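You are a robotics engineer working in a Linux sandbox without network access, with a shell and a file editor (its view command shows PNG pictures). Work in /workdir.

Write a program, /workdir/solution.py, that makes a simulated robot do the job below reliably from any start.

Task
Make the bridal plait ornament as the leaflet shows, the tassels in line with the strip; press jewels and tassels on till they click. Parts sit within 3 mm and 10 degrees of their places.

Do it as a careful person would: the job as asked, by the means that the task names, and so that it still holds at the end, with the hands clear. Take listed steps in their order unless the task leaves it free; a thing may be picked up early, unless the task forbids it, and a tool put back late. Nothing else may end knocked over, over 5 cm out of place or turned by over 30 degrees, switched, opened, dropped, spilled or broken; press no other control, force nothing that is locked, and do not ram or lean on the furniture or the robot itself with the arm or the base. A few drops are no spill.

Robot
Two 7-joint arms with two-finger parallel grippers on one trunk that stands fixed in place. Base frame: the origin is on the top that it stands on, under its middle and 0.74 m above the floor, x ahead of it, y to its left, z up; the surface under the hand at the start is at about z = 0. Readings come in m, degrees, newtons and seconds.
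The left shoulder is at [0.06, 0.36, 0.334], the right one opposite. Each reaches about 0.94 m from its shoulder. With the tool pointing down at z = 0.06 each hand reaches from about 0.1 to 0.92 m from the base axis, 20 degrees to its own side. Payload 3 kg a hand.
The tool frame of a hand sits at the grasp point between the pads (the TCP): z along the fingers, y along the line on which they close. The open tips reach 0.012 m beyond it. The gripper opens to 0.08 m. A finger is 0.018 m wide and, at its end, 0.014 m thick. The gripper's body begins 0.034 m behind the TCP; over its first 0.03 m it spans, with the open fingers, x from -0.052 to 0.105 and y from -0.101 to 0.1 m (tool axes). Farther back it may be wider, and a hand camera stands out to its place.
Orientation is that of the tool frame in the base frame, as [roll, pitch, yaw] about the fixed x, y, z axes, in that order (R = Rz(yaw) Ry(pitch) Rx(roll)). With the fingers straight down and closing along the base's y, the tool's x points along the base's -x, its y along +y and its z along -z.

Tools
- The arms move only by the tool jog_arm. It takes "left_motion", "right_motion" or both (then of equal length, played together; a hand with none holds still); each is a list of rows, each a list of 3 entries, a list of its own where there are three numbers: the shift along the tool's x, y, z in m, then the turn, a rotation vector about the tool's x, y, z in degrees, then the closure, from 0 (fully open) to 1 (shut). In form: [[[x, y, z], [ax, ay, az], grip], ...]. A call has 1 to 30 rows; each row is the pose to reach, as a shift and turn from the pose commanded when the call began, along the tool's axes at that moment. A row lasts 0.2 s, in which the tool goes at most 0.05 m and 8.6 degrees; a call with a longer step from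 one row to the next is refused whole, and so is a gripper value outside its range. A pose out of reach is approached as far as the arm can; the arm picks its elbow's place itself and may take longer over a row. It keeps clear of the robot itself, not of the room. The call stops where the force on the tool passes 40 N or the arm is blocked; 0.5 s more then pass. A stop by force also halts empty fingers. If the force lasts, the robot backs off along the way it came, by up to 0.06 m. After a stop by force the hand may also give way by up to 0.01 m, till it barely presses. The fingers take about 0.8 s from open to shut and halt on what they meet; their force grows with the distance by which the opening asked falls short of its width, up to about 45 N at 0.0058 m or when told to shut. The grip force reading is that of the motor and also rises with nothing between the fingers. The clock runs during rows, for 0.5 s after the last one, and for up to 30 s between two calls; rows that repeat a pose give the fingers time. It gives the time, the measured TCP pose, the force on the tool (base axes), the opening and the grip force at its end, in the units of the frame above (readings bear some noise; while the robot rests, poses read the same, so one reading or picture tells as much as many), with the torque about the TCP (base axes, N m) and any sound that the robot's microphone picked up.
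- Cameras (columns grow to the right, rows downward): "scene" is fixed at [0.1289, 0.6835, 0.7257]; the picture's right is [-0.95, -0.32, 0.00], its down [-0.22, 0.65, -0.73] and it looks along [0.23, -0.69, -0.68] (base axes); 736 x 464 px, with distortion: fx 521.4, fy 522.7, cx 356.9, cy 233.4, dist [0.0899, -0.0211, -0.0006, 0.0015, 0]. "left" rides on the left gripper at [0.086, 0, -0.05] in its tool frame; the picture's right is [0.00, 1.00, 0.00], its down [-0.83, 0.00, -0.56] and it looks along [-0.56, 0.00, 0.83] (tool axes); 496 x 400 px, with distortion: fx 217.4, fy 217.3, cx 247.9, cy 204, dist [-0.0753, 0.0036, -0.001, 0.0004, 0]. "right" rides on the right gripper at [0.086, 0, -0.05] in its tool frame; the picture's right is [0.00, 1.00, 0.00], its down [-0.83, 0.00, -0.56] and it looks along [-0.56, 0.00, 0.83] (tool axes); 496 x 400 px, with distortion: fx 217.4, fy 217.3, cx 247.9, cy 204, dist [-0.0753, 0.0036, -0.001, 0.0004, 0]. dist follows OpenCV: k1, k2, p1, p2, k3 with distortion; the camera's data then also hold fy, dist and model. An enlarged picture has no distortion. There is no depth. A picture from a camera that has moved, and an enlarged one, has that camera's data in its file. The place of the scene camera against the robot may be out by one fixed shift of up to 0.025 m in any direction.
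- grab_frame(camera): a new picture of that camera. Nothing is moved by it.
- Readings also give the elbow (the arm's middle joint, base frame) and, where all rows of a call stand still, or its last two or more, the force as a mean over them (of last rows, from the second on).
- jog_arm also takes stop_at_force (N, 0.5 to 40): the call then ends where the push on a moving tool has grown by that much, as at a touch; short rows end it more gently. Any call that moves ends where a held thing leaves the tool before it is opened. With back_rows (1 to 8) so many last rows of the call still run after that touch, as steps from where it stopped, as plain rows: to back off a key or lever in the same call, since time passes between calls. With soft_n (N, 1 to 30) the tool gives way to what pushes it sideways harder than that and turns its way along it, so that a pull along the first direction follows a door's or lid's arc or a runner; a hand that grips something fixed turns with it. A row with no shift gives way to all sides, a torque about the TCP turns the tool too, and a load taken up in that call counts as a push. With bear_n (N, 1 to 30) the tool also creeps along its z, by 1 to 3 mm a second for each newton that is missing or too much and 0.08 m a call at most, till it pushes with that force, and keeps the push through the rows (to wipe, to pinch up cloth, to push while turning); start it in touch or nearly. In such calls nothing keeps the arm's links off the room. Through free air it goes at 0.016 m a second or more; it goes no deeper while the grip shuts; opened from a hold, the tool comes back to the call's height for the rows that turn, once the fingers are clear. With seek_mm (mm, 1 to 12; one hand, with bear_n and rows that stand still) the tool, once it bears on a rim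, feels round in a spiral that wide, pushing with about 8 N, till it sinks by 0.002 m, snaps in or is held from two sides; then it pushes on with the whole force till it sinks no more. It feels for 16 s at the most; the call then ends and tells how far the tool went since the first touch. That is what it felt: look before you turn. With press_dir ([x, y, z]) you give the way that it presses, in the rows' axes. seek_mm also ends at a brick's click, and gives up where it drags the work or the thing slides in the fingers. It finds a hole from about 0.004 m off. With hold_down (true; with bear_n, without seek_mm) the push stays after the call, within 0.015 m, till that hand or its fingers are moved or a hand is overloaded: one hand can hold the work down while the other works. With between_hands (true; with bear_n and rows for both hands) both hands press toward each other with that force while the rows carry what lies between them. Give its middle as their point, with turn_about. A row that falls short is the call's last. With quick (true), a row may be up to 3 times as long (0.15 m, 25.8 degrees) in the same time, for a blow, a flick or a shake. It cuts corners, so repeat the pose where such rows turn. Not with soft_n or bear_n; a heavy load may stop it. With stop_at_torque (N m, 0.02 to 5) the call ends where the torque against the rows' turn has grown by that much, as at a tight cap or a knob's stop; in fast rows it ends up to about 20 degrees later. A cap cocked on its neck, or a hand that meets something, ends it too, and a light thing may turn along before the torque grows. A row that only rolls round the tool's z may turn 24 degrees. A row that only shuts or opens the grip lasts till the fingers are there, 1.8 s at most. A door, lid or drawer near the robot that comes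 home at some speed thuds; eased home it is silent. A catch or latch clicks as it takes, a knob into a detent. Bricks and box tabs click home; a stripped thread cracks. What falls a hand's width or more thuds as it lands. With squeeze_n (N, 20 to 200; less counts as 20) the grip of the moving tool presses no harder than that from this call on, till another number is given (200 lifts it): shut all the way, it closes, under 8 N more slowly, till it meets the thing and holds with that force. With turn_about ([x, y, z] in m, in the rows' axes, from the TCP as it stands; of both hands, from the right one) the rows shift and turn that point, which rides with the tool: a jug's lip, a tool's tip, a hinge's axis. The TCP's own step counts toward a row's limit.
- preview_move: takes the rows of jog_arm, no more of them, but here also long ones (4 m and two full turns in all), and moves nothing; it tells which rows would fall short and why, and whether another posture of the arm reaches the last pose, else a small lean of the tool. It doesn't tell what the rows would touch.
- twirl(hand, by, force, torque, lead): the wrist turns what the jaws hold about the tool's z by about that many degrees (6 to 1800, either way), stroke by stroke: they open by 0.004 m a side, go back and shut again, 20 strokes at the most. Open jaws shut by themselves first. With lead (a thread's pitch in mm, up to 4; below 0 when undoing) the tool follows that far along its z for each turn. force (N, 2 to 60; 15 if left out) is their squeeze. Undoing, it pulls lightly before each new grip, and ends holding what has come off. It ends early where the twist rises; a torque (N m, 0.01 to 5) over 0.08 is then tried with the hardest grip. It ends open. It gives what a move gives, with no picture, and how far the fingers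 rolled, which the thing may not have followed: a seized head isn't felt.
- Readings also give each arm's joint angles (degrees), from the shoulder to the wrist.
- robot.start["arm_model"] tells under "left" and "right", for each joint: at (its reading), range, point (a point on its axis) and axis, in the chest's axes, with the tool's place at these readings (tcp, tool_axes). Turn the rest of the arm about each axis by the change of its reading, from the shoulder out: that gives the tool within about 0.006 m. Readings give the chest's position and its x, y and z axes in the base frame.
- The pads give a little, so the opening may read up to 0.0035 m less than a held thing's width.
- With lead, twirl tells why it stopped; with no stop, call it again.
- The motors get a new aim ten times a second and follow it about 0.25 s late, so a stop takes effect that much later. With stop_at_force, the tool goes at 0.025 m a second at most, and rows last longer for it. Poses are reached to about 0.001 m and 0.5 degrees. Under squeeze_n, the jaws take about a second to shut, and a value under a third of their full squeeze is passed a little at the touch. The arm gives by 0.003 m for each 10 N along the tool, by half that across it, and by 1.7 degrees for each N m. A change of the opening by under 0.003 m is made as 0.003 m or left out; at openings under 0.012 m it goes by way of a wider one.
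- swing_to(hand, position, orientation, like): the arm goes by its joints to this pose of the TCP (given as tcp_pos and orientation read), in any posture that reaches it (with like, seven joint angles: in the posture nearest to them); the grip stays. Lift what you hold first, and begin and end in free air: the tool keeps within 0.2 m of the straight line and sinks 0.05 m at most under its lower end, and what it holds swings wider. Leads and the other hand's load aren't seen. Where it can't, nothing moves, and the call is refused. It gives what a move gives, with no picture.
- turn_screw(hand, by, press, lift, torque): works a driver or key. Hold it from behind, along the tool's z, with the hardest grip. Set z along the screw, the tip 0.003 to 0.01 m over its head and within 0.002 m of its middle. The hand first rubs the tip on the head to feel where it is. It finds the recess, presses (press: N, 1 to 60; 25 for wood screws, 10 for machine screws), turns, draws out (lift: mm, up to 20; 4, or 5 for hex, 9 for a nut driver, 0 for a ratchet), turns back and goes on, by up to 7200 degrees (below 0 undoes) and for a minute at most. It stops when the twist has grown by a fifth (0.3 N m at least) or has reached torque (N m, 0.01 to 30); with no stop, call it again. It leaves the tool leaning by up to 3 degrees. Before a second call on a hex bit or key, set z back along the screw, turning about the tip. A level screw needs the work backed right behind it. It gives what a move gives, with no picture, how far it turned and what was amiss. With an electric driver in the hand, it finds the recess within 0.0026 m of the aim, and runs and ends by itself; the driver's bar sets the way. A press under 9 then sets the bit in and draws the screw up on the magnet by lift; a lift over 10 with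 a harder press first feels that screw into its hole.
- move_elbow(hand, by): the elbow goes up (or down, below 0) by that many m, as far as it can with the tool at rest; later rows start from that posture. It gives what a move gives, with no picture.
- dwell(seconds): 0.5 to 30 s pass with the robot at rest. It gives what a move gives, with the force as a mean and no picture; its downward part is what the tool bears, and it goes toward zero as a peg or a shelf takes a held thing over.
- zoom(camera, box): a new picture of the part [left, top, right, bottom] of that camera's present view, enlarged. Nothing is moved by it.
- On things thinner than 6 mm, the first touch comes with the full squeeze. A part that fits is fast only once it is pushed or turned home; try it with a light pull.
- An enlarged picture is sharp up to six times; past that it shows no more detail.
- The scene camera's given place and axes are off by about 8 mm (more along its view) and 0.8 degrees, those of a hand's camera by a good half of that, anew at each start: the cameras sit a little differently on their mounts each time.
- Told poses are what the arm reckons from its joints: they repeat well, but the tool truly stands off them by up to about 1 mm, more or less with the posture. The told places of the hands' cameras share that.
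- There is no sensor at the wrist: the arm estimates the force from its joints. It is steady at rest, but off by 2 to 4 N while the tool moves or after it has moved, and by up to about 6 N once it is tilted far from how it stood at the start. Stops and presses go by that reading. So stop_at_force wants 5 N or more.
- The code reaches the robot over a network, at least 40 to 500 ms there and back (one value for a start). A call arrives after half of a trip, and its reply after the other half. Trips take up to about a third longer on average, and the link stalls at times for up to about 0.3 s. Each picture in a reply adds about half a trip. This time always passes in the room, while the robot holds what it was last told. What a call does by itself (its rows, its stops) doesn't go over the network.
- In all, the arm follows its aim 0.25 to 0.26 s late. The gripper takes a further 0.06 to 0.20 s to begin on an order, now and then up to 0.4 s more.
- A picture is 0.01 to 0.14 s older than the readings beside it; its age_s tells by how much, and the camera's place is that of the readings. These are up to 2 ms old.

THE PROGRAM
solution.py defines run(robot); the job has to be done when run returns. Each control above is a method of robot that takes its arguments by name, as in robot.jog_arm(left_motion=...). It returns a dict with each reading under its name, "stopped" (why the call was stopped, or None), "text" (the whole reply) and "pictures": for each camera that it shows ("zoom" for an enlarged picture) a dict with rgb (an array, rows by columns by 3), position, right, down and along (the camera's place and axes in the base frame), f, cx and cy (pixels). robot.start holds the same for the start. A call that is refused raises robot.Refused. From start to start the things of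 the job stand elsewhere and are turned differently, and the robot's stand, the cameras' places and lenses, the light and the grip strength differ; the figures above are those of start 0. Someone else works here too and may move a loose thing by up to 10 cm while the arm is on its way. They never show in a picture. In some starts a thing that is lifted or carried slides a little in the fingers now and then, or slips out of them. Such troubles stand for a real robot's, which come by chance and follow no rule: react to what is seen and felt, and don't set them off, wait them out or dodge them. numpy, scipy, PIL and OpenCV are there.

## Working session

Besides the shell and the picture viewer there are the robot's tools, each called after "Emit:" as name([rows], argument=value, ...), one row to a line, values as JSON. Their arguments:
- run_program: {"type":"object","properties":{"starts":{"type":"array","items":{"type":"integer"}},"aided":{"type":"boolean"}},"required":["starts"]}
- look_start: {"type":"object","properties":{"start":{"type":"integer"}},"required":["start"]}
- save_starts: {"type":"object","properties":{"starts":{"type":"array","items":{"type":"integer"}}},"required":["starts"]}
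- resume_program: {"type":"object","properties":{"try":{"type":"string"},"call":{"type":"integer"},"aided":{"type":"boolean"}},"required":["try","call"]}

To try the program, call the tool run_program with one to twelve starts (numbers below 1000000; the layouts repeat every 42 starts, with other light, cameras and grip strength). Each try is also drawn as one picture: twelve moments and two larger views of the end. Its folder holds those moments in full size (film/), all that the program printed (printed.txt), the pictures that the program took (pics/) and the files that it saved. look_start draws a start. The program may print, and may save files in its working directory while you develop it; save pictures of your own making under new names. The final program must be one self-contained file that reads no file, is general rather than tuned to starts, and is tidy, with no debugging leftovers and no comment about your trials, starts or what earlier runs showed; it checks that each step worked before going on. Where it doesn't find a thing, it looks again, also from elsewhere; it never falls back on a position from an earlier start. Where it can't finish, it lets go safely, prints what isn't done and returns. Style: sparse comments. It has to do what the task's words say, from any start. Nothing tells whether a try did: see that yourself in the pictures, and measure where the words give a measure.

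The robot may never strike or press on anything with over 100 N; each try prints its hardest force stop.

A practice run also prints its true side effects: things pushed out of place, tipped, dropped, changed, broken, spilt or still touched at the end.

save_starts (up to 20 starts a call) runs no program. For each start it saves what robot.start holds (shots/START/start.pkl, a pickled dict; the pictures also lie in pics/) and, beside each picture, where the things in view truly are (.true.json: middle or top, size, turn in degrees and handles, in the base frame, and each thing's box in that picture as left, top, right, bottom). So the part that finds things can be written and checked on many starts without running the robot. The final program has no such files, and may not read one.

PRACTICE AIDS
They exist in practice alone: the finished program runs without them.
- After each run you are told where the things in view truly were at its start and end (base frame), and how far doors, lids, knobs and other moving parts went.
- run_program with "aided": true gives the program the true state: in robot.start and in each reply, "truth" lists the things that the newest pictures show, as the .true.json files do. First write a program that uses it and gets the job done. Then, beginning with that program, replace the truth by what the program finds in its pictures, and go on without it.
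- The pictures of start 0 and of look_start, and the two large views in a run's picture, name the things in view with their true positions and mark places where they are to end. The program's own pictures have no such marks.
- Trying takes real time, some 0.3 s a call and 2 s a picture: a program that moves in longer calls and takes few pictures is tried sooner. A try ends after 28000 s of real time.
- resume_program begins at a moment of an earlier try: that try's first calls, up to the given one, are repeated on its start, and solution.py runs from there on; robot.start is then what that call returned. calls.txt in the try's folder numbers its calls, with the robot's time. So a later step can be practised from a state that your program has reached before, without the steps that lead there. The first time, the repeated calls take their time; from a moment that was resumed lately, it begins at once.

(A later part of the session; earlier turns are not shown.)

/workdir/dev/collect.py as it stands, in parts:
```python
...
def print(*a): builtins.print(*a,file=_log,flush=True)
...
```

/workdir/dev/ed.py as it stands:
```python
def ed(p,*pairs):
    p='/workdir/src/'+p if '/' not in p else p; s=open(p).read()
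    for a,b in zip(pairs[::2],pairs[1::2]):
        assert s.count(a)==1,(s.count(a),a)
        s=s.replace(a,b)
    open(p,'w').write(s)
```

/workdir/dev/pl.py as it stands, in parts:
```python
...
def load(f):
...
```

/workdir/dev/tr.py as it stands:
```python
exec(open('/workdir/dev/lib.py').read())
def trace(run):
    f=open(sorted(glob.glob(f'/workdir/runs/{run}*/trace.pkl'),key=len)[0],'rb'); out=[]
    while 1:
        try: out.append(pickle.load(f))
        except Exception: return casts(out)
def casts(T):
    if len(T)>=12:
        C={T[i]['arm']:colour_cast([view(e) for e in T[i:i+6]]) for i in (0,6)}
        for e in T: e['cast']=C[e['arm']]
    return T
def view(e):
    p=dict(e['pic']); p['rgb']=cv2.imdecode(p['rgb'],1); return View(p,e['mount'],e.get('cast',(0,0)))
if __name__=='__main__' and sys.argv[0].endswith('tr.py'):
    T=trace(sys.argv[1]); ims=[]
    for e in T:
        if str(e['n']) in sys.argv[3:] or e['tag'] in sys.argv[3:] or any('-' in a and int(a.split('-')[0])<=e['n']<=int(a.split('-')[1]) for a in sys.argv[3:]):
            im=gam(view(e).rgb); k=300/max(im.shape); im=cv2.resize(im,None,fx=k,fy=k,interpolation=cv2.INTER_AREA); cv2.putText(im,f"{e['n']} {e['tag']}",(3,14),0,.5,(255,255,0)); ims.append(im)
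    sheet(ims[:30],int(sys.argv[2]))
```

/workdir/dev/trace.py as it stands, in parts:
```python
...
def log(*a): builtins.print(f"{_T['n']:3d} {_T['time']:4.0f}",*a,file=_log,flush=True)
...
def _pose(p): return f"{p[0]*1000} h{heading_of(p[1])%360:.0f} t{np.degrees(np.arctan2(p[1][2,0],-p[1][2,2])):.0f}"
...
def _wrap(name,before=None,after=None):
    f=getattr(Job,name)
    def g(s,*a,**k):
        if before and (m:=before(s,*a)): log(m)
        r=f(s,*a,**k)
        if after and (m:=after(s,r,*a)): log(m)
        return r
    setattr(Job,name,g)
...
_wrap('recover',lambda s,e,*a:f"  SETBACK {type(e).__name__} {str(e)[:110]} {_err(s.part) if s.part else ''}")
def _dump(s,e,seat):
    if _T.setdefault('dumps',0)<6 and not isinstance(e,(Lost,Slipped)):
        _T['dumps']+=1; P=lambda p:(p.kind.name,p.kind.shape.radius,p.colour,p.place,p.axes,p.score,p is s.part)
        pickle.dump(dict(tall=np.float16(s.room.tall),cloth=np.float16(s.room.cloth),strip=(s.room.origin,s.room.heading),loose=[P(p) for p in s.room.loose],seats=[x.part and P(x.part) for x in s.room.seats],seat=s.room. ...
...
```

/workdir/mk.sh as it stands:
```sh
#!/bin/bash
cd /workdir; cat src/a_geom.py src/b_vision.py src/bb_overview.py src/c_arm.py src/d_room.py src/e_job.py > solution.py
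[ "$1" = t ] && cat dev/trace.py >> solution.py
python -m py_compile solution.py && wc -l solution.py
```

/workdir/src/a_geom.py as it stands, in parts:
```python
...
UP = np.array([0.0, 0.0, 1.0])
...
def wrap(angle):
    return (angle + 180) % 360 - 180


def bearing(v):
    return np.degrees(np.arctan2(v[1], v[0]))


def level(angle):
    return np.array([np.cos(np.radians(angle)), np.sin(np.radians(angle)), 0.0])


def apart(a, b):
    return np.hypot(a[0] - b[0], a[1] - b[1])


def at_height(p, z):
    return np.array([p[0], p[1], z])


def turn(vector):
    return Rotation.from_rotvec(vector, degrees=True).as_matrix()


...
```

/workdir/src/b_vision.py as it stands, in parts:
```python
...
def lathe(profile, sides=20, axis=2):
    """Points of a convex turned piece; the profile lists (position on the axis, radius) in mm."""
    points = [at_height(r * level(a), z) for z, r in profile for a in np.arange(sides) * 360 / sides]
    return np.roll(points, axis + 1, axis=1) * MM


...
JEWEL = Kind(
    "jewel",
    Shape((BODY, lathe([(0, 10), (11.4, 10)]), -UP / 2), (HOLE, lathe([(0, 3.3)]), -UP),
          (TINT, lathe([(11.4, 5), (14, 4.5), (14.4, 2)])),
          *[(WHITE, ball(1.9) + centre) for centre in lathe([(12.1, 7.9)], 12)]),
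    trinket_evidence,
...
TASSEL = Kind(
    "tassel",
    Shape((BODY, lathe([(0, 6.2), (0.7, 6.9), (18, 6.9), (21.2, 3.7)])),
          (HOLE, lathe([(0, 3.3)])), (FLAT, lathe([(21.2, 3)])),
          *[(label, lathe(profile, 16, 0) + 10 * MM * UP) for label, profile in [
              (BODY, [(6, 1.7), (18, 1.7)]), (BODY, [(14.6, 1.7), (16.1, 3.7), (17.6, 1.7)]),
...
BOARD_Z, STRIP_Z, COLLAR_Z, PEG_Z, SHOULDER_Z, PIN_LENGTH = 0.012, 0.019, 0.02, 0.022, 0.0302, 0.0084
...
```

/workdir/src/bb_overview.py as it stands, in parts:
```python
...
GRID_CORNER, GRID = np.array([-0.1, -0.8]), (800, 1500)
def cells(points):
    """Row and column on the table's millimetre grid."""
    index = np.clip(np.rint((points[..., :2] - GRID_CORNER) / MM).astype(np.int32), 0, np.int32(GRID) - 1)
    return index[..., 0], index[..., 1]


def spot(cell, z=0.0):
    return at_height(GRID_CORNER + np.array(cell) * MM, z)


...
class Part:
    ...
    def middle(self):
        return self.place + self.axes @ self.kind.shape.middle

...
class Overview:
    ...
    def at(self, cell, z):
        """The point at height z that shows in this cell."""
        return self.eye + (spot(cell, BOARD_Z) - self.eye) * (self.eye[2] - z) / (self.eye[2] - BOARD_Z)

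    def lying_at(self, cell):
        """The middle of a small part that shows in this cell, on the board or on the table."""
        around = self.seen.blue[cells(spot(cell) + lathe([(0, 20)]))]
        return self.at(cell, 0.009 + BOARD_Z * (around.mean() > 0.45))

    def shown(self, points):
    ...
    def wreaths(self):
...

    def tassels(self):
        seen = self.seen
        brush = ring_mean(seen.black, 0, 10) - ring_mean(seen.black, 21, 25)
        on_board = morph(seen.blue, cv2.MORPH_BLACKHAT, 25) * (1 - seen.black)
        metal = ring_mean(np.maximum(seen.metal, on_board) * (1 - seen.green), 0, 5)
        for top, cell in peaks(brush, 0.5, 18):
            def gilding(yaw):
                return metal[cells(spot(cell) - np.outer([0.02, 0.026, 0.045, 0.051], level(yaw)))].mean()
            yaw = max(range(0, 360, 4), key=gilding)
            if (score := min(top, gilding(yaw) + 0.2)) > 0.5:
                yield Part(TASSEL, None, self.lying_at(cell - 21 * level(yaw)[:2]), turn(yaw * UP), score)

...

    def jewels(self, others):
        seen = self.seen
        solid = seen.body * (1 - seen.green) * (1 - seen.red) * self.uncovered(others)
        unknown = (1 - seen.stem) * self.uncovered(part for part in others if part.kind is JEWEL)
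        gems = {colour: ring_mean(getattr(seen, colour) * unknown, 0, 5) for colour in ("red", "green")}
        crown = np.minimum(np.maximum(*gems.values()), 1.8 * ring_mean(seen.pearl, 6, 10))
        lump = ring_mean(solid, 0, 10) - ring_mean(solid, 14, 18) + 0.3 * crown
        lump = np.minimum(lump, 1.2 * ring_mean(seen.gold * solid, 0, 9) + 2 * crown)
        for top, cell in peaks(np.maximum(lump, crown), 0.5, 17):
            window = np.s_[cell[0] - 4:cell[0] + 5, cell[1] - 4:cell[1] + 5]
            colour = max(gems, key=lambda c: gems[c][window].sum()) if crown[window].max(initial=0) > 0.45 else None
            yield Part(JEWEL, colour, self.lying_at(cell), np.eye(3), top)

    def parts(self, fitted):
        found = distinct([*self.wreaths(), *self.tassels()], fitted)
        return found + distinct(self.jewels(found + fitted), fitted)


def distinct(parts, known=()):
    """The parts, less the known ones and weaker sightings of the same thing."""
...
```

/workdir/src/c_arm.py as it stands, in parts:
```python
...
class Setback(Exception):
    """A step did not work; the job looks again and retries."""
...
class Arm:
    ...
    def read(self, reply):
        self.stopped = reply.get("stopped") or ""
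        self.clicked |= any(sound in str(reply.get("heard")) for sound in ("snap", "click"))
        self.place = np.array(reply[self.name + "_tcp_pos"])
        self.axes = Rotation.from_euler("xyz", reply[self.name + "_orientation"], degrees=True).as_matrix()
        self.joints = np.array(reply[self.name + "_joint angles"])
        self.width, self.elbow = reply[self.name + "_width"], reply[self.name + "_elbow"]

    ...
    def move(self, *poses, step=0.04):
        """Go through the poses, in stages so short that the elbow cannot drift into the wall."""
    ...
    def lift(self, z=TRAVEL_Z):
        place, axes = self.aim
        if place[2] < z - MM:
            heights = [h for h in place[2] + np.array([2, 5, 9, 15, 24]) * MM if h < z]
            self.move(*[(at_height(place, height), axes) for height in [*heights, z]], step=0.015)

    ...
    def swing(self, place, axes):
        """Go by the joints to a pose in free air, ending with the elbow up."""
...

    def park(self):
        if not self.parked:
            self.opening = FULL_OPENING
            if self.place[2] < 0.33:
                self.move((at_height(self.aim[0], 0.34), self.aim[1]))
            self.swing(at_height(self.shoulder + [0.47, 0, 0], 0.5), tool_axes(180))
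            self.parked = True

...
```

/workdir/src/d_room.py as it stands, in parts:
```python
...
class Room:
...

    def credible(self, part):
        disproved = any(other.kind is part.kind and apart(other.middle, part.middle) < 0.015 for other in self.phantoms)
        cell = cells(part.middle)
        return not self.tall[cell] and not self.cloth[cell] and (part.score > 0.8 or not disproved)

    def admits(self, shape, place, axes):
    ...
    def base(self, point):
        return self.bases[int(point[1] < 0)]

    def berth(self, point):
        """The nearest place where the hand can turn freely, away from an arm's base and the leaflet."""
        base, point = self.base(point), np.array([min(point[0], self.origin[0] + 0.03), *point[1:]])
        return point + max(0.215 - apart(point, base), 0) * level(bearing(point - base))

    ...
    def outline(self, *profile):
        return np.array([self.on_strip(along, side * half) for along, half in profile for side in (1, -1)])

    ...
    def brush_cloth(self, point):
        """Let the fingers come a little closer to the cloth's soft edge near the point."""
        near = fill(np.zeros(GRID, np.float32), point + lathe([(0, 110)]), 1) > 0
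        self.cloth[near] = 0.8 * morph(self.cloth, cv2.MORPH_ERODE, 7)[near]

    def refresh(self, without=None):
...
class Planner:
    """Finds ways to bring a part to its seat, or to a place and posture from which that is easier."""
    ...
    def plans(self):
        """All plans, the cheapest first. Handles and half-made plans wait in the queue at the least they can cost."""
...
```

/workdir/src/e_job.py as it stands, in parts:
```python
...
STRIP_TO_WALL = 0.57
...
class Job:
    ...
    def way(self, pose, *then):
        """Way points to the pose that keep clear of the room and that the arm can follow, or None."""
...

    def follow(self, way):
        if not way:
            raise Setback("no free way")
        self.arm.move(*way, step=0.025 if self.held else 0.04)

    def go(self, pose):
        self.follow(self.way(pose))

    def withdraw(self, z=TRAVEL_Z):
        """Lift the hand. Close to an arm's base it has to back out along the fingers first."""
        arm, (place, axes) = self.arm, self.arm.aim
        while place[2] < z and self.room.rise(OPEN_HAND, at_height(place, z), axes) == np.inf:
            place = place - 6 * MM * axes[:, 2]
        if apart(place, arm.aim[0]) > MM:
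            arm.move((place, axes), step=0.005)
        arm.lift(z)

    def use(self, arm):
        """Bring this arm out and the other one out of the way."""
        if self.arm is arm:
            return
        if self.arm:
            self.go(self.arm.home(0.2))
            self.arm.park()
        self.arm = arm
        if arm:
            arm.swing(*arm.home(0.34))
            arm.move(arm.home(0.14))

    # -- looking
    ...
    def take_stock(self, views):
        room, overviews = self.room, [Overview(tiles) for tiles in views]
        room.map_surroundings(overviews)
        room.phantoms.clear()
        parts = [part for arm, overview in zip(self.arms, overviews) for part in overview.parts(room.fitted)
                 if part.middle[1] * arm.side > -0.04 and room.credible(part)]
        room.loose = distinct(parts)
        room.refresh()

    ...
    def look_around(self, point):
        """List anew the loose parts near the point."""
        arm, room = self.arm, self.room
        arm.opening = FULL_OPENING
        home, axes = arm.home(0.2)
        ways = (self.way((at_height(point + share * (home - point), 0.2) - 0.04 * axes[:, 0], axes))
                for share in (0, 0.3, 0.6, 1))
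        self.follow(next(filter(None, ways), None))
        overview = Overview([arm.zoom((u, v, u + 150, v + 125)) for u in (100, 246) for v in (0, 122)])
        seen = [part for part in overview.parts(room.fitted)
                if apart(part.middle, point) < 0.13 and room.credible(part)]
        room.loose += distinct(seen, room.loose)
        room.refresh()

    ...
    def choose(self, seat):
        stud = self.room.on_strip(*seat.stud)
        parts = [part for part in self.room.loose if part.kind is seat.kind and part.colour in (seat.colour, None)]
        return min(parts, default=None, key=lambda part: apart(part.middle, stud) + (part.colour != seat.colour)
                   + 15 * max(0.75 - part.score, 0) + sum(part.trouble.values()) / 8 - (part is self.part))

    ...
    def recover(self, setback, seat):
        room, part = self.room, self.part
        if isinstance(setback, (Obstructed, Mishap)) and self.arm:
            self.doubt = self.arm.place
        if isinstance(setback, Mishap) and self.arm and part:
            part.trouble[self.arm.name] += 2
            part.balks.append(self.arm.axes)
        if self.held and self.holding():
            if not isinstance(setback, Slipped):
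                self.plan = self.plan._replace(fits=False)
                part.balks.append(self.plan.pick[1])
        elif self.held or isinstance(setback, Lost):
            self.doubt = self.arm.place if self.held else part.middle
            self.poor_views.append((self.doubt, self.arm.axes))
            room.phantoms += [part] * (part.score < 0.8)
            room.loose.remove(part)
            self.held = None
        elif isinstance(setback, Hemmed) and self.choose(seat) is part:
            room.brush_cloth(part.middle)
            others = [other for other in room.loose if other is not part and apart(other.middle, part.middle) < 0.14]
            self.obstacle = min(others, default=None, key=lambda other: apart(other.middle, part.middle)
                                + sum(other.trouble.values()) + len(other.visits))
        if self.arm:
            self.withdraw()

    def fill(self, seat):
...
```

```bash
cd /workdir && cat > dev/moved.py <<'E'
import pickle,glob,sys,numpy as np
np.set_printoptions(suppress=True,precision=3,linewidth=200)
def raw(f):
    f=open(f,'rb')
    while 1:
        try: yield pickle.load(f)
        except Exception: return
# loose parts that jumped while no hand was near either end
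for run in sys.argv[1:]:
  for f in sorted(glob.glob(f'/workdir/runs/{run}*/trace.pkl')):
    prev=None
    for e in raw(f):
        T=[t for t in e['truth'] if any(k in t['name'] for k in ('jewel','tassel','wreath'))]
        if len(T)!=15: continue
        if prev:
            for a,b in zip(prev[1],T):
                d=np.linalg.norm(np.array(a['centre'])-b['centre'])
                if d>0.02 and b['centre'][2]<0.024 and a['centre'][2]<0.03 and d<0.11 and e['n']-prev[0]['n']<25:
                    near=min(np.linalg.norm(x['tool'][0][:2]-np.array(c['centre'][:2])) for x in (e,prev[0]) for c in (a,b))
                    if near>0.02 or prev[0]['tag'] not in('inspect','decide'): print(f.split('/')[3],prev[0]['n'],e['n'],e['tag'],a['name'][-6:],a['centre'],a['tilt'],a['yaw'],'->',b['centre'],b['tilt'],b['yaw'],'hand %.2f'%near)
        prev=e,T
E
python dev/moved.py 04 05
```

```text
040_start31 503 515 inspect tassel [0.199, 0.268, 0.01] 1 112.0 -> [0.27, 0.25, 0.022] 1 60.0 hand 0.02
040_start32 389 403 inspect tassel [0.238, 0.201, 0.022] 1 98.0 -> [0.289, 0.2, 0.022] 1 60.0 hand 0.02
040_start34 529 538 look_around tassel [0.152, 0.104, 0.01] 1 -67.0 -> [0.199, 0.082, 0.01] 1 -67.0 hand 0.03
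040_start35 244 246 inspect jewel [0.244, -0.258, 0.019] 0 136.0 -> [0.281, -0.305, 0.019] 0 128.0 hand 0.02
040_start35 246 254 find_pin jewel [0.281, -0.305, 0.019] 0 128.0 -> [0.304, -0.335, 0.019] 0 126.0 hand 0.09
041_start33 274 290 inspect tassel [0.448, -0.346, 0.01] 1 92.0 -> [0.451, -0.399, 0.01] 1 91.0 hand 0.03
041_start36 181 189 find_pin tassel [0.227, 0.335, 0.022] 1 87.0 -> [0.202, 0.335, 0.01] 142 99.0 hand 0.04
041_start38 107 121 inspect tassel [0.315, 0.377, 0.022] 1 119.0 -> [0.303, 0.268, 0.022] 1 92.0 hand 0.03
041_start38 163 176 inspect tassel [0.208, 0.086, 0.01] 1 98.0 -> [0.146, 0.087, 0.01] 1 5.0 hand 0.03
041_start39 192 205 inspect tassel [0.207, 0.249, 0.017] 14 16.0 -> [0.263, 0.286, 0.022] 1 5.0 hand 0.03
042_start41 471 481 look_around tassel [0.151, 0.051, 0.01] 1 30.0 -> [0.239, 0.103, 0.022] 1 -26.0 hand 0.03
043_start75 90 94 inspect tassel [0.267, 0.148, 0.022] 1 81.0 -> [0.287, 0.065, 0.022] 1 86.0 hand 0.04
043_start81 405 417 inspect tassel [0.214, 0.113, 0.015] 90 49.0 -> [0.266, 0.102, 0.022] 108 155.0 hand 0.03
046_start2020 481 484 inspect tassel [0.148, 0.099, 0.01] 1 -56.0 -> [0.098, 0.066, 0.01] 1 -74.0 hand 0.02
046_start2020 484 486 inspect tassel [0.098, 0.066, 0.01] 1 -74.0 -> [0.066, 0.046, 0.01] 1 -85.0 hand 0.05
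048_start2027 505 517 inspect tassel [0.205, 0.223, 0.018] 14 -156.0 -> [0.272, 0.224, 0.022] 1 -150.0 hand 0.02
048_start2031 247 250 inspect jewel [0.264, -0.246, 0.019] 0 52.0 -> [0.297, -0.199, 0.019] 0 51.0 hand 0.04
050_start2032 450 471 inspect jewel [0.119, -0.255, 0.007] 0 56.0 -> [0.22, -0.25, 0.019] 0 62.0 hand 0.04
050_start2032 554 568 inspect tassel [0.184, 0.324, 0.022] 1 123.0 -> [0.28, 0.274, 0.022] 1 59.0 hand 0.03
050_start2035 418 432 inspect tassel [0.197, -0.004, 0.017] 14 -24.0 -> [0.151, 0.051, 0.01] 1 -1.0 hand 0.03
050_start2036 488 502 inspect tassel [0.325, 0.16, 0.022] 1 120.0 -> [0.32, 0.201, 0.022] 1 180.0 hand 0.02
050_start2036 551 564 inspect tassel [0.213, 0.241, 0.019] 18 -154.0 -> [0.27, 0.249, 0.022] 1 -150.0 hand 0.02
051_start2037 333 345 inspect jewel [0.254, -0.377, 0.007] 0 157.0 -> [0.271, -0.274, 0.019] 0 135.0 hand 0.03
051_start2039 382 395 inspect jewel [0.168, -0.348, 0.007] 0 108.0 -> [0.269, -0.327, 0.019] 0 103.0 hand 0.04
051_start2039 407 415 inspect jewel [0.189, -0.125, 0.007] 0 36.0 -> [0.175, -0.179, 0.007] 0 36.0 hand 0.02
052_start2047 577 592 inspect tassel [0.199, 0.268, 0.01] 1 112.0 -> [0.27, 0.25, 0.022] 1 61.0 hand 0.02
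053_start2050 536 551 inspect tassel [0.19, 0.22, 0.01] 1 70.0 -> [0.27, 0.225, 0.022] 1 60.0 hand 0.02
053_start2052 292 296 look_around jewel [0.257, 0.012, 0.019] 0 127.0 -> [0.272, -0.017, 0.019] 0 126.0 hand 0.06
053_start2053 337 344 inspect tassel [0.263, -0.106, 0.022] 1 73.0 -> [0.274, -0.156, 0.022] 1 77.0 hand 0.04
054_start2054 286 294 inspect tassel [0.198, 0.258, 0.01] 108 -90.0 -> [0.159, 0.31, 0.01] 108 -102.0 hand 0.06
054_start2054 431 447 inspect tassel [0.316, 0.377, 0.022] 1 119.0 -> [0.3, 0.325, 0.022] 1 180.0 hand 0.03
054_start2055 432 448 inspect tassel [0.214, 0.113, 0.015] 90 49.0 -> [0.267, 0.099, 0.022] 108 150.0 hand 0.02
```

```bash
cd /workdir && cat dev/mc.py; cat dev/pl.py; cat dev/map.py; ls runs/054_start2054 runs/054_start2094; grep -A60 "== green jewel on stud 5" runs/054_start2094/log.txt | cut -c1-170
```

```text
import sys; A=sys.argv[1:]; sys.argv=['x']
exec(open('/workdir/dev/pl.py').read())
J,seat=load('/workdir/runs/040_start33/dump552.pkl'); R=J.room
kind=TASSEL if A[0]=='t' else JEWEL
if kind is JEWEL: seat=R.seats[8]; seat.part=None
rng=np.random.default_rng(int(A[2]) if A[2:] else 0); n=bad=0; costs=[]
while n<int(A[1]):
    R.loose=[]; R.refresh()
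    roll=rng.choice([0,0,108,-108,72,-72] if kind is TASSEL else [0,90,180]); yaw=rng.uniform(-180,180)
    axes=turn(yaw*UP)@turn([roll,0,0]); m=np.array([rng.uniform(.15,.22),rng.uniform(.12,.44),0])
    p=Part(kind,None if kind is TASSEL else seat.colour,m,axes,1); P=np.vstack(p.pieces); p.place[2]-=P[:,2].min(); P=np.vstack(p.pieces)
    if R.relief[cells(P)].max()>0 or np.hypot(*(P-R.base(m))[:,:2].T).min()<0.09: continue
    R.loose=[p]; n+=1; t0=time.time()
    pl=next(Planner(R,p,seat).plans(),None)
    if not pl or pl.handle.aside or pl.handle.askew: bad+=not pl; print('NONE' if not pl else f'a{pl.handle.aside} s{pl.handle.askew} w{pl.handle.width} {pl.cost:.1f}',(m*1000).round()[:2],round(yaw),roll,f'd{apart(m,R.base(m)):.3f} {time.time()-t0:.1f}s')
print(bad,n)
exec(open('/workdir/dev/lib.py').read())
KINDS=(JEWEL,TASSEL,SMALL,MEDIUM,LARGE)
def mkpart(p):
    k=min((k for k in KINDS if k.name==p[0]),key=lambda k:abs(k.shape.radius-p[1])); return Part(k,p[2],p[3]+p[4]@k.shape.middle,p[4],p[5])
def ps(p): return f"{(p[0]*1000).round()} h{heading_of(p[1])%360:.0f} t{np.degrees(np.arctan2(p[1][2,0],-p[1][2,2])):.0f}"
def load(f):
    d=pickle.load(open(f,'rb')); J=Job(SimpleNamespace(start=pickle.load(open('/workdir/shots/0/start.pkl','rb')))); R=J.room
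    R.tall=np.float32(d['tall']); R.cloth=np.float32(d.get('cloth',0*R.tall)); R.origin,R.heading=d['strip']; R.loose=[mkpart(p) for p in d['loose']]
    for s,p in zip(R.seats,d['seats']): s.part=p and mkpart(p)
    J.part=next((q for q,p in zip(R.loose,d['loose']) if p[6]),None); J.held=d['held']
    for a in J.arms:
        a.wall=R.origin[1]-STRIP_TO_WALL; a.parked=a.name!=d['arm']; a.reaches=lambda *a:True
        if not a.parked: a.aim=d['aim']; J.arm=a
    R.refresh(); return J,R.seats[d['seat']]
def show(J,part,seat,n=6):
    t0=time.time(); print(part.kind.name,part.middle*1000,f"lean {lean(part.axes):.0f} axis {bearing(part.axes[:,2]):.0f}")
    for p in itertools.islice(varied(Planner(J.room,part,seat).plans(),lambda p:p.pick),n):
        print(f"  {p.cost:.1f} {p.arm.name} w{p.handle.width} a{p.handle.aside:.0f} s{p.handle.askew} {((part.place+part.axes@p.handle.centre*MM-p.pick[0])@p.pick[1]*1000).round()} {ps(p.pick)} e{((p.entry[0]-p.pick[0])*1000).round()} -> {p.fits} {ps(p.drop)} {time.time()-t0:.1f}s")
if sys.argv[0].endswith('pl.py'):
    for r in sys.argv[1:]:
        J,seat=load(sorted(glob.glob(f'/workdir/runs/{r}*.pkl'))[0]); show(J,J.part,seat)
import sys; A=sys.argv[1:]; sys.argv=['x']
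exec(open('/workdir/dev/pl.py').read()); exec(open('/workdir/dev/tr.py').read().split('\n',1)[1])
J,seat=load(f'/workdir/runs/{A[0]}/dump{A[1]}.pkl'); T=trace(A[0]); R=J.room
im=np.zeros(GRID+(3,),np.uint8); M={e['arm']:e['mount'] for e in T}
for e in (T[:6] if J.part.middle[1]>0 else T[6:12]):
    v=view({**e,'mount':M[e['arm']]}); c=np.float32([[0,0],[1,0],[1,1],[0,1]])*np.float32(v.rgb.shape[1::-1]); g=np.array([v.hit(k,BOARD_Z) for k in c])
    cv2.warpPerspective(gam(v.rgb),cv2.getPerspectiveTransform(c,np.float32((g[:,:2]-GRID_CORNER)[:,::-1]/MM)),GRID[::-1],im,borderMode=cv2.BORDER_TRANSPARENT)
h=cv2.applyColorMap(np.uint8(np.clip(R.relief/.07,0,1)*255),cv2.COLORMAP_TURBO)[:,:,::-1]
r,c=cells(J.part.middle); s=np.s_[max(r-150,0):r+150,max(c-150,0):c+150]
ims=[np.ascontiguousarray(x[s][::-1,::-1]) for x in (im,h)]
for e in T:
    if str(e['n']) in A[2:]: i=gam(view(e).rgb); k=300/max(i.shape); ims.append(cv2.resize(i,None,fx=k,fy=k,interpolation=cv2.INTER_AREA))
sheet(ims,4)
runs/054_start2054:
calls.txt
dump518.pkl
dump530.pkl
dump545.pkl
dump557.pkl
dump572.pkl
dump584.pkl
film
film.png
log.txt
pics
printed.txt
solution.py
trace.pkl

runs/054_start2094:
calls.txt
dump445.pkl
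dump460.pkl
dump475.pkl
dump490.pkl
dump505.pkl
dump520.pkl
film
film.png
log.txt
pics
printed.txt
solution.py
trace.pkl
381  485 == green jewel on stud 5  (real 421 cpu 32)
397  506   SETBACK Lost the jewel is not where it was | true-est [-2.1  0.1 -2. ] tilt 0 yaw -92.0
404  511 stock tN(321,251)0.97 tN(309,348)0.97 jr(174,-187)0.92 tN(227,340)0.85 jg(192,325)0.86
410  521   loc r green [194.1 321.4   0. ] lean 0 yaw -2 | true-est [-0.1 -0.4 -0.2] tilt 0 yaw -92.0
418  534   SETBACK Lost the jewel is not where it was | true-est [-9.1 92.6 -0.2] tilt 0 yaw -89.0
427  542 stock tN(321,251)0.97 tN(309,348)0.97 jr(174,-187)0.92 tN(227,340)0.85 jg(183,419)0.87 jN(186,402)0.67
440  567   loc l green [185.7 414.1   0. ] lean 0 yaw 2 | true-est [-0.7 -0.1 -0.2] tilt 0 yaw -89.0
443  571   loc l green [185.7 414.2   0. ] lean 0 yaw 2 | true-est [-0.7 -0.2 -0.2] tilt 0 yaw -89.0
443  571   take 16.2 w20 a28 s0 [195.4 387.9  22.7] h190 t46 -> RELAY [273.4 173.   36.2] h150 t42
445  575     stop the force on the tool changed by as much as was asked; the c [195.3 387.7  26.3] [-2.0, 3.6, -3.5]
445  575   SETBACK Obstructed the fingers met something | true-est [-0.7 -0.2 -0.2] tilt 0 yaw -89.0
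452  581 stock tN(321,251)0.97 tN(309,348)0.97 jr(174,-187)0.92 tN(227,340)0.85 jg(186,414)1.00 jN(186,402)0.67
457  590   loc l green [185.5 414.3  -0. ] lean 0 yaw 1 | true-est [-0.5 -0.3 -0.2] tilt 0 yaw -89.0
458  590   take 19.4 w20 a28 s0 [193.2 387.8  19.8] h190 t46 -> RELAY [271.8 174.   33.1] h150 t42
460  596     stop the force on the tool changed by as much as was asked; the c [193.5 387.5  24.7] [-1.1, 3.1, -1.5]
460  596   SETBACK Obstructed the fingers met something | true-est [-0.5 -0.3 -0.2] tilt 0 yaw -89.0
467  602 stock tN(321,251)0.97 tN(309,348)0.97 jr(174,-187)0.92 tN(227,340)0.85 jg(186,414)1.00 jN(186,402)0.67
472  612   loc l green [185.5 414.4   0. ] lean 0 yaw 1 | true-est [-0.5 -0.4 -0.2] tilt 0 yaw -89.0
473  612   take 22.4 w20 a28 s0 [193.1 387.8  19.8] h190 t46 -> RELAY [271.8 174.   33.1] h150 t42
475  617     stop the force on the tool changed by as much as was asked; the c [193.2 388.   23.9] [-1.4, 2.1, -2.7]
475  617   SETBACK Obstructed the fingers met something | true-est [-0.5 -0.4 -0.2] tilt 0 yaw -89.0
482  624 stock tN(321,251)0.97 tN(309,348)0.97 jr(174,-187)0.92 tN(227,340)0.85 jg(185,414)1.00 jN(186,402)0.67
487  633   loc l green [185.4 414.5   0. ] lean 0 yaw 1 | true-est [-0.4 -0.5 -0.2] tilt 0 yaw -89.0
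488  633   take 25.4 w20 a28 s0 [193.1 388.   19.8] h190 t46 -> RELAY [271.8 174.   33.1] h150 t42
490  639     stop the force on the tool changed by as much as was asked; the c [193.1 387.9  24. ] [-0.3, 0.8, -3.1]
490  639   SETBACK Obstructed the fingers met something | true-est [-0.4 -0.5 -0.2] tilt 0 yaw -89.0
497  645 stock tN(321,251)0.97 tN(309,348)0.97 jr(174,-187)0.92 tN(227,340)0.85 jg(185,415)1.00 jN(186,402)0.67
502  655   loc l green [185.5 414.5   0. ] lean 0 yaw 2 | true-est [-0.5 -0.5 -0.2] tilt 0 yaw -89.0
503  655   take 28.4 w20 a28 s0 [193.2 387.9  19.8] h190 t46 -> RELAY [271.8 174.   33.1] h150 t42
505  661     stop the force on the tool changed by as much as was asked; the c [193.  387.7  24.1] [-0.8, 1.4, -3.1]
505  661   SETBACK Obstructed the fingers met something | true-est [-0.5 -0.5 -0.2] tilt 0 yaw -89.0
512  667 stock tN(321,251)0.97 tN(309,348)0.97 jr(174,-187)0.92 tN(227,340)0.85 jg(186,414)1.00 jN(186,402)0.67
517  677   loc l green [185.6 414.4   0. ] lean 0 yaw 1 | true-est [-0.6 -0.4 -0.2] tilt 0 yaw -89.0
518  677   take 31.2 w20 a28 s0 [195.3 388.2  22.7] h190 t46 -> RELAY [273.4 173.   36.2] h150 t42
520  683     stop the force on the tool changed by as much as was asked; the c [195.4 388.2  25.4] [-1.3, 2.1, -3.2]
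520  683   SETBACK Obstructed the fingers met something | true-est [-0.6 -0.4 -0.2] tilt 0 yaw -89.0
527  689 stock tN(321,251)0.97 tN(309,348)0.97 jr(174,-187)0.92 tN(227,340)0.85 jg(186,414)1.00 jN(186,402)0.67
532  699   loc l green [185.6 414.4   0. ] lean 0 yaw 1 | true-est [-0.6 -0.4 -0.2] tilt 0 yaw -89.0
533  699   take 34.2 w20 a28 s0 [195.3 388.2  22.7] h190 t46 -> RELAY [273.4 173.   36.2] h150 t42
535  704     stop the force on the tool changed by as much as was asked; the c [195.2 388.4  24.9] [-1.7, 2.2, -1.9]
536  706     holding False w13.0
536  706     release [195.3 388.2  25.1] h190 t46 j[  2.  15. -10. 168.   4.  44.  -4.]
538  710   SETBACK Setback the grip on the jewel failed | true-est [-5.3 26.7 -0.2] tilt 0 yaw -89.0
543  715   loc l green [181.6 388.    0. ] lean 0 yaw 25 | true-est [-0.6 -1.  -0.2] tilt 0 yaw -95.0
560  743   loc r green [181.3 387.5   0. ] lean 0 yaw -4 | true-est [-0.3 -0.5 -0.2] tilt 0 yaw -95.0
563  747   loc r green [181.5 387.4   0. ] lean 0 yaw -4 | true-est [-0.5 -0.4 -0.2] tilt 0 yaw -95.0
563  747   take 14.0 w20 a-28 s0 [197.2 410.4  16.5] h155 t42 -> RELAY [274.7 175.   29. ] h180 t42
568  756     width 19.7 held [-7.4 -0.  15.1] pitch 42.2 yaw 153 j[68. 63.  7. 63. 44. 58. 70.]
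571  762     release [274.2 175.2  29. ] h180 t42 j[ 56.  45.   3. 100.  36.  65.  34.]
579  772   loc r green [270.  175.6  12. ] lean 0 yaw -15 | true-est [-0.  -0.6 -0.2] tilt 0 yaw -75.0
580  772   take 1.1 w20 a0 s0 [270.  175.6  25.7] h225 t0 -> FIT [350.6 -84.8  44.5] h255 t0
584  780     width 19.9 held [-0.1  0.  13.8] pitch -0.1 yaw -120 j[ 71.  29.  -2. 122.   2.  30.  22.]
587  784     pin origin [351.7  11.3]
589  786     slide(tool) [ 0.4 -0.8  0.5] tilt 0/0 yaw -45.0
590  789     stop the force on the tool changed by as much as was asked; the c [352.4 -83.9  46.2] [0.1, -0.5, -1.1]
591  792     heard snap
591  792     stop the force on the tool changed by as much as was asked; the c [351.6 -83.8  44.8] [0.8, -1.1, -0.3]
591  792     release [351.6 -83.8  44.8] h255 t-0 j[ 44.  16.  -1. 154.   1.  10. -33.]
593  795 == red jewel on stud 6  (real 661 cpu 80)
606  812   loc l red [ 174.8 -186.1    0. ] lean 0 yaw 10 | true-est [ 0.2  0.1 -0.2] tilt 0 yaw -171.0
607  812   take 1.0 w20 a0 s0 [ 174.8 -186.1   13.7] h75 t0 -> FIT [ 352.1 -148.    44.5] h90 t0
```

```bash
cd /workdir && python dev/map.py 054_start2094 460 440 443 450 451 455 457; cp dev/t.png dev/t2.png; (timeout 500 python dev/mc.py t 60 1 | grep -v "^a" &  timeout 500 python dev/mc.py j 60 1 | grep -v "^a"; wait)
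```

```text
NONE [173. 372.] 14 90 d0.114 0.2s
NONE [157. 323.] -28 0 d0.104 0.6s
2 60
NONE [160. 424.] 162 108 d0.119 0.4s
NONE [217. 425.] -18 -108 d0.170 0.1s
2 60
```

View /workdir/dev/t2.png

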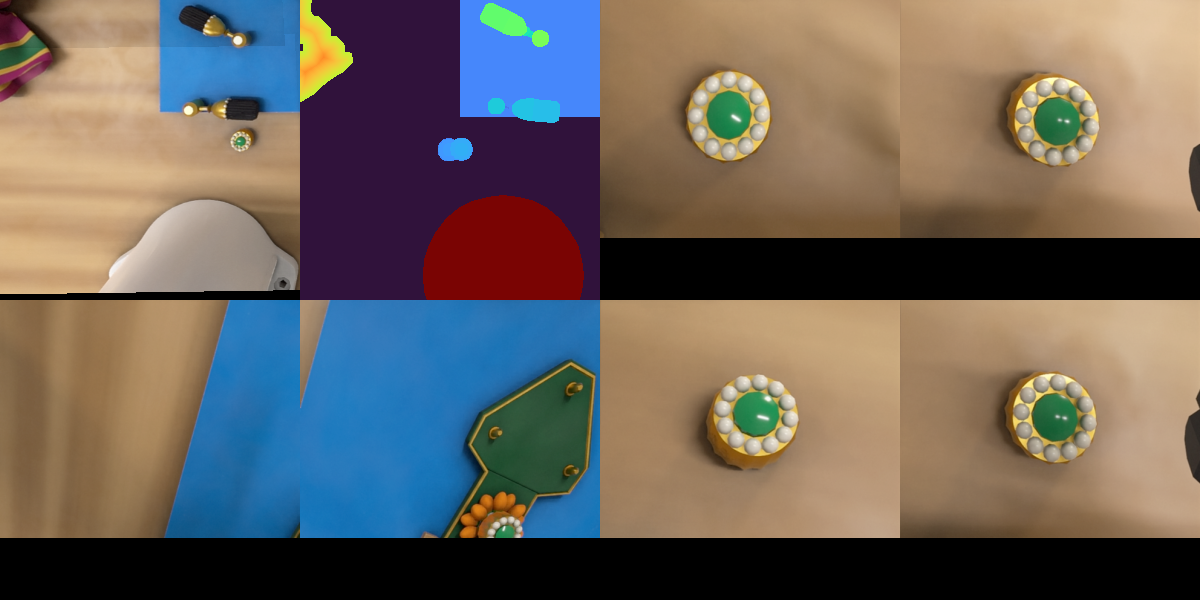

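```bash
cd /workdir && python - <<'E'
import glob,re
for f in sorted(glob.glob('runs/0[45]*/log.txt')):
    L=open(f).read().split('\n'); J=[(i,l) for i,l in enumerate(L) if ' j[' in l]
    j5=lambda l: abs(float(l.split(' j[')[1].strip(']').split()[4]))
    for k,(i,l) in enumerate(J):
        if j5(l)>75 or (k and j5(J[k-1][1])>110):
            pose=re.search(r'\[[^\]]*\] h\d+ t\S+',L[i] if 'release' in l else [x for x in L[:i] if ' take ' in x][-1])[0]
            print(f[5:-8],l.split()[0],l.split()[2],pose,l.split(' j')[-1])
E
```

```text
040_start33 462 release [266.1 267.3  34.2] h60 t58 [  48.   45.   24.  111. -156.   36.  -31.]
040_start33 475 width [273.7 280.7  28.5] h61 t-25 [  61.   60.   16.   63.   -9.   84. -166.]
040_start33 498 release [266.9 245.4  28.6] h60 t52 [  49.   43.   21.  112. -154.   30.  -32.]
040_start33 511 width [272.6 255.1  28.6] h60 t-15 [  54.   47.   20.   88.  -14.   62. -162.]
041_start38 212 release [271.3 -27.8  28.9] h300 t-25 [  31.   21.   26.  149.   84.   14. -148.]
041_start39 157 release [286.2 243.3  37.6] h60 t58 [  47.   42.   23.  115. -161.   36.  -26.]
041_start39 172 width [312.7 234.2  28. ] h330 t0 [ 52.  39.  16. 104. -16.  38. -73.]
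042_start36 461 release [154.1  48.1  16.3] h150 t42 [ 56.  26.  10. 142.  80.  38.  20.]
042_start37 343 release [ 262.1 -261.4   27.5] h300 t52 [  48.   46.   24.  110. -151.   30.  -36.]
042_start37 356 width [ 269.7 -274.2   29.2] h300 t-15 [  62.   49.   12.   82.   -7.   64. -165.]
042_start37 360 release [ 266.6 -269.4   27.3] h300 t52 [  50.   46.   22.  108. -150.   28.  -36.]
042_start37 375 width [ 267.1 -271.5   25.7] h300 t0 [  63.   41.   10.  100.  -10.   40. -162.]
045_start1003 329 release [ 262.4 -261.4   28.4] h300 t52 [  50.   45.   22.  110. -151.   30.  -35.]
045_start1003 342 width [ 271.4 -274.1   30.3] h301 t-15 [  67.   48.    5.   82.   -1.   64. -168.]
045_start1003 346 release [ 267.5 -270.    27.7] h300 t52 [  50.   46.   22.  107. -150.   29.  -36.]
045_start1003 361 width [ 268.4 -272.    25.7] h300 t0 [  62.   41.   10.  100.  -11.   40. -162.]
045_start1004 387 release [267.  219.1  28.8] h60 t52 [  50.   40.   20.  117. -157.   31.  -27.]
045_start1004 400 width [272.7 228.5  28.6] h60 t-25 [  49.   51.   26.   84.  -16.   75. -162.]
045_start1005 424 release [287.2 294.5  30. ] h60 t52 [  57.   48.   14.   99. -149.   22.  -33.]
045_start1005 439 width [311.5 282.3  28. ] h329 t0 [ 78.  45. -11.  92.  12.  44. -88.]
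047_start2023 349 release [ 262.2 -186.7   28.3] h300 t52 [  46.   37.   22.  124. -159.   34.  -26.]
047_start2023 362 width [ 272.5 -196.7   29.2] h300 t-15 [  44.   41.   27.  103.  -18.   56. -160.]
050_start2036 355 release [267.4 -95.9  30.7] h120 t-33 [ 108.   37.  -34.  128.  153.   13. -126.]
050_start2036 369 width [ 273.  -101.4   29. ] h119 t42 [72. 41. -9. 99.  7. 83. -1.]
052_start2044 507 release [380.  170.4  36.3] h90 t-15 [  26.   17.   11.  153.   80.    9. -132.]
052_start2047 367 width [121.5 150.6  19. ] h315 t-33 [  78.   22.    4.  134.   84.   25. -133.]
053_start2050 459 release [332.4 195.5  28.1] h30 t52 [  86.   41.  -19.  114. -120.   26.  -20.]
053_start2050 475 width [341.3 200.3  33.8] h30 t58 [  85.   36.  -18.  117. -121.   32.  -21.]
053_start2050 478 release [310.2 231.2  30.3] h30 t-33 [  42.   63.   30.   72.   -9.   78. -142.]
053_start2053 360 release [ 262.5 -262.1   28.2] h300 t52 [  44.   47.   27.  110. -150.   31.  -40.]
053_start2053 374 width [ 266.3 -276.6   28.7] h300 t-15 [  57.   50.   19.   82.  -13.   65. -162.]
053_start2053 377 release [ 267.  -269.8   28. ] h300 t52 [  43.   48.   29.  108. -149.   31.  -42.]
053_start2053 393 width [ 265.8 -268.9   25.7] h300 t0 [  59.   41.   14.  100.  -14.   40. -160.]
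054_start2057 383 width [ 187.2 -230.9   16.6] h105 t-33 [  89.   37.   -5.  108.  139.   -4. -128.]
054_start2057 8379 release [ 187.3 -231.3   16.8] h105 t-33 [  96.   44.  -12.  106.  142.    2. -128.]
```

```bash
cd /workdir && python - <<'E'
exec(open('dev/ed.py').read())
ed('bb_overview.py','''    def lying_at(self, cell):
        """The middle of a small part that shows in this cell, on the board or on the table."""
        around = self.seen.blue[cells(spot(cell) + lathe([(0, 20)]))]
        return self.at(cell, 0.009 + BOARD_Z * (around.mean() > 0.45))
''','''    def lying_at(self, cell, ground):
        """The middle of a small part that shows in this cell, on the board or on the table."""
        return self.at(cell, 0.009 + min(ground[cells(self.at(cell, 0.009 + BOARD_Z))], BOARD_Z))
''','def tassels(self):','def tassels(self, ground):','self.lying_at(cell - 21 * level(yaw)[:2]), turn','self.lying_at(cell - 21 * level(yaw)[:2], ground), turn',
'def jewels(self, others):','def jewels(self, others, ground):','self.lying_at(cell), np.eye','self.lying_at(cell, ground), np.eye',
'''    def parts(self, fitted):
        found = distinct([*self.wreaths(), *self.tassels()], fitted)
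        return found + distinct(self.jewels(found + fitted), fitted)''','''    def parts(self, fitted, ground):
        found = distinct([*self.wreaths(), *self.tassels(ground)], fitted)
        return found + distinct(self.jewels(found + fitted, ground), fitted)''')
ed('d_room.py','''    def credible(self, part):
        disproved = any(other.kind is part.kind and apart(other.middle, part.middle) < 0.015 for other in self.phantoms)
        cell = cells(part.middle)
        return not self.tall[cell] and not self.cloth[cell] and (part.score > 0.8 or not disproved)
''','''    def sightings(self, overview):
        """The loose parts in the overview, less those out of bounds and those that a closer look has disproved."""
        for part in overview.parts(self.fitted, self.ground):
            cell, alike = cells(part.middle), [other for other in self.phantoms if other.kind is part.kind]
            disproved = part.score <= 0.8 and any(apart(other.middle, part.middle) < 0.015 for other in alike)
            if not (disproved or self.tall[cell] or self.cloth[cell]):
                yield part
''')
ed('c_arm.py','''    def park(self):''','''    def come_out(self):
        self.swing(*self.home(0.34))
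        self.move(self.home(0.14))

    def park(self):''')
ed('e_job.py','''for part in overview.parts(room.fitted)
                 if part.middle[1] * arm.side > -0.04 and room.credible(part)]''','''for part in room.sightings(overview)
                 if part.middle[1] * arm.side > -0.04]''',
'''        seen = [part for part in overview.parts(room.fitted)
                if apart(part.middle, point) < 0.13 and room.credible(part)]''','''        seen = [part for part in room.sightings(overview) if apart(part.middle, point) < 0.13]''',
'''            arm.swing(*arm.home(0.34))
            arm.move(arm.home(0.14))
''','''            arm.come_out()
''','''        arm.lift(z)

    def use''','''        arm.lift(z)
        if abs(arm.joints[4]) > 60 and not self.way(arm.home(0.2)):
            self.unwind()

    def unwind(self):
        """Reach free air without turning the tool, then swing the wound-up wrist back into its usual posture."""
        arm, (place, axes) = self.arm, self.arm.aim
        out, home = self.room.berth(at_height(place, 0.2)), arm.home(0.2)[0]
        self.go(*[(out + share * (home - out), axes) for share in (0, 0.3, 0.6, 1)])
        arm.come_out()

    def use''','''    def follow(self, way):
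        if not way:
            raise Setback("no free way")
        self.arm.move(*way, step=0.025 if self.held else 0.04)

    def go(self, pose):
        self.follow(self.way(pose))
''','''    def follow(self, way):
        self.arm.move(*way, step=0.025 if self.held else 0.04)

    def go(self, *poses):
        """Go to the first of the poses to which there is a way."""
        if not (way := next(filter(None, map(self.way, poses)), None)):
            raise Setback("no free way")
        self.follow(way)
''','''        ways = (self.way((at_height(point + share * (home - point), 0.2) - 0.04 * axes[:, 0], axes))
                for share in (0, 0.3, 0.6, 1))
        self.follow(next(filter(None, ways), None))
''','''        self.go(*[(at_height(point + share * (home - point), 0.2) - 0.04 * axes[:, 0], axes)
                  for share in (0, 0.3, 0.6, 1)])
''','''        elif isinstance(setback, Hemmed) and self.choose(seat) is part:
            room.brush_cloth(part.middle)
''','''        elif part and self.choose(seat) is part and (isinstance(setback, Hemmed) or len(part.balks) > 2):
            if isinstance(setback, Hemmed):
                room.brush_cloth(part.middle)
''')
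E
./mk.sh t; grep -n "credible\|\.parts(" dev/*.py src/*.py; ls shots | wc -l; ls shots/3 shots/3/pics; python -c "
import json;print(json.load(open('shots/3/pics/000_scene.true.json')))" | cut -c1-600; grep -n "^37[0-9] \|^38[0-4] " runs/054_start2057/calls.txt
```

```text
1767 solution.py
dev/ov1.py:6:    room.loose=[p for p in distinct(O[0].parts([])+O[1].parts([])) if not room.tall[cells(p.middle)]]; room.refresh(); R[s]=room.tall
src/d_room.py:69:        for part in overview.parts(self.fitted, self.ground):
44
shots/3:
pics
start.pkl

shots/3/pics:
000_left.json
000_left.png
000_left.true.json
000_right.json
000_right.png
000_right.true.json
000_scene.json
000_scene.png
000_scene.true.json
{'time_s': 0.0, 'things': [{'name': 'large bud wreath', 'centre': [0.448, 0.087, 0.028], 'size': [0.057, 0.057, 0.012], 'yaw': -90.0, 'tilt': 0, 'foot_top_z': [0.022, 0.034], 'box': [357, 131, 387, 159]}, {'name': 'large bud wreath', 'centre': [0.448, 0.342, 0.028], 'size': [0.057, 0.057, 0.012], 'yaw': -59.0, 'tilt': 0, 'foot_top_z': [0.022, 0.034], 'box': [222, 130, 253, 158]}, {'name': 'medium bud wreath', 'centre': [0.448, -0.083, 0.028], 'size': [0.048, 0.048, 0.012], 'yaw': -28.0, 'tilt': 0, 'foot_top_z': [0.022, 0.034], 'box': [449, 133, 475, 157]}, {'name': 'medium bud wreath', 'centre
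370:370 471.0 s jog_arm
371:371 471.1 s zoom
372:372 473.0 s preview_move
373:373 475.3 s jog_arm
374:374 477.2 s move_elbow
375:375 477.4 s zoom
376:376 479.2 s preview_move
377:377 481.3 s jog_arm
378:378 481.5 s zoom
379:379 483.5 s preview_move
380:380 485.4 s jog_arm
381:381 487.3 s jog_arm
382:382 488.9 s jog_arm
383:383 491.2 s jog_arm
384:384 491.7 s preview_move
```

```bash
cd /workdir && cat > dev/mc2.py <<'E'
import sys,os; A=sys.argv[1:]; sys.argv=['x']
exec(open('/workdir/dev/pl.py').read())
if not os.path.exists('/workdir/dev/layouts.pkl'):
    LAY={}
    for f in sorted(glob.glob('/workdir/runs/0*/trace.pkl')):
        s=int(f.split('start')[1].split('/')[0])%42; fh=open(f,'rb')
        for _ in range(40):
            try: e=pickle.load(fh)
            except Exception: break
            T=[t for t in e['truth'] if any(k in t['name'] for k in ('jewel','tassel','wreath'))]
            if len(T)==15: LAY[s]=T; break
    pickle.dump(LAY,open('/workdir/dev/layouts.pkl','wb'))
LAY=pickle.load(open('/workdir/dev/layouts.pkl','rb'))
J,_=load('/workdir/runs/054_start2054/dump518.pkl'); R=J.room; R.cloth*=0
for a in J.arms: a.parked=True
for s in R.seats: s.part=None
def setup(k):
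    T=LAY[k]; R.origin=np.array([T[0]['centre'][0]-.095,T[0]['centre'][1]-.077,0]); R.heading=90.
    R.tall=fill(np.ones(GRID,np.float32),R.outline((-525,370),(640,370)),0)
    for centre,radius in [(b,80) for b in R.bases]+[(np.array([-0.03,0,0]),92)]: fill(R.tall,centre+lathe([(0,radius)],32),0.45)
    for a in J.arms: a.wall=R.origin[1]-STRIP_TO_WALL
    R.loose=[]; R.refresh(); return T
def seat_for(p): return R.seats[12] if p.kind is TASSEL else R.seats[8]
if A:
  rng=np.random.default_rng(int(A[1])); n=0; BAD=[]
  while n<int(A[0]):
    k=rng.choice(list(LAY)); T=setup(k); t=T[rng.integers(6,15)]; kind=TASSEL if 'tassel' in t['name'] else JEWEL
    g=R.ground[cells(np.array(t['centre']))]; roll=min((0,108,72) if kind is TASSEL else (0,90,180),key=lambda r:abs(r-t['tilt']))*rng.choice([-1,1])
    for _ in range(20):
        m=np.array(t['centre'])+rng.uniform(.04,.1)*level(rng.uniform(0,360)); yaw=t['yaw']+180+rng.uniform(-15,15)
        p=Part(kind,None if kind is TASSEL else 'green',m,turn(yaw*UP)@turn([roll,0,0]),1); P=np.vstack(p.pieces); p.place[2]+=g-P[:,2].min(); P=np.vstack(p.pieces)
        if R.relief[cells(P)].max()<=g and R.ground[cells(P)].min()>=g and np.hypot(*(P-R.base(m))[:,:2].T).min()>0.085: break
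    else: continue
    R.loose=[p]; n+=1
    if not next(Planner(R,p,seat_for(p)).plans(),None): BAD.append((k,kind.name,p.middle,p.axes)); print(k,kind.name,(m*1000).round()[:2],round(yaw),roll,f'd{apart(m,R.base(m)):.3f} rel {wrap(yaw-bearing(m-R.base(m))):.0f}',flush=True)
  print(len(BAD),n,len(LAY)); pickle.dump(BAD,open(f'/workdir/dev/bad{A[1]}.pkl','wb'))
E
python dev/mc2.py 1 0; (timeout 560 python dev/mc2.py 500 1 > dev/o1.txt &  timeout 560 python dev/mc2.py 500 2 > dev/o2.txt; wait); cat dev/o1.txt dev/o2.txt
```

```text
0 1 42
19 jewel [ 159. -353.] 247 0 d0.100 rel -117
38 tassel [158. 292.] 101 -108 d0.119 rel 136
19 jewel [ 158. -341.] 244 0 d0.099 rel -127
21 tassel [146. 294.] 245 0 d0.108 rel -78
2 jewel [ 164. -345.] 145 0 d0.106 rel 137
6 jewel [ 155. -361.] 282 180 d0.095 rel -78
12 jewel [110. 279.] 201 0 d0.096 rel -101
13 jewel [ 132. -295.] 348 -180 d0.097 rel -55
22 jewel [ 137. -417.] 347 0 d0.096 rel 23
13 jewel [155. 352.] 242 0 d0.096 rel -114
10 500 42
29 jewel [ 154. -321.] 214 0 d0.102 rel -168
29 jewel [ 212. -232.] 107 90 d0.198 rel 67
10 jewel [ 95. 270.] 60 0 d0.097 rel 129
34 jewel [ 160. -359.] 19 0 d0.100 rel 18
22 jewel [ 130. -290.] 189 0 d0.099 rel 144
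33 tassel [151. 320.] 75 108 d0.100 rel 99
6 500 42
```

```bash
cd /workdir
python - <<'E'
exec(open('dev/ed.py').read())
ed('/workdir/dev/trace.py',"def _dump(","_wrap('unwind',lambda s:f\"  UNWIND Error {_pose(s.arm.aim)} j{s.arm.joints.round()}\",lambda s,r:f\"    unwound j{s.arm.joints.round()}\")\ndef _dump(")
E
./mk.sh t
```

```text
1768 solution.py
```

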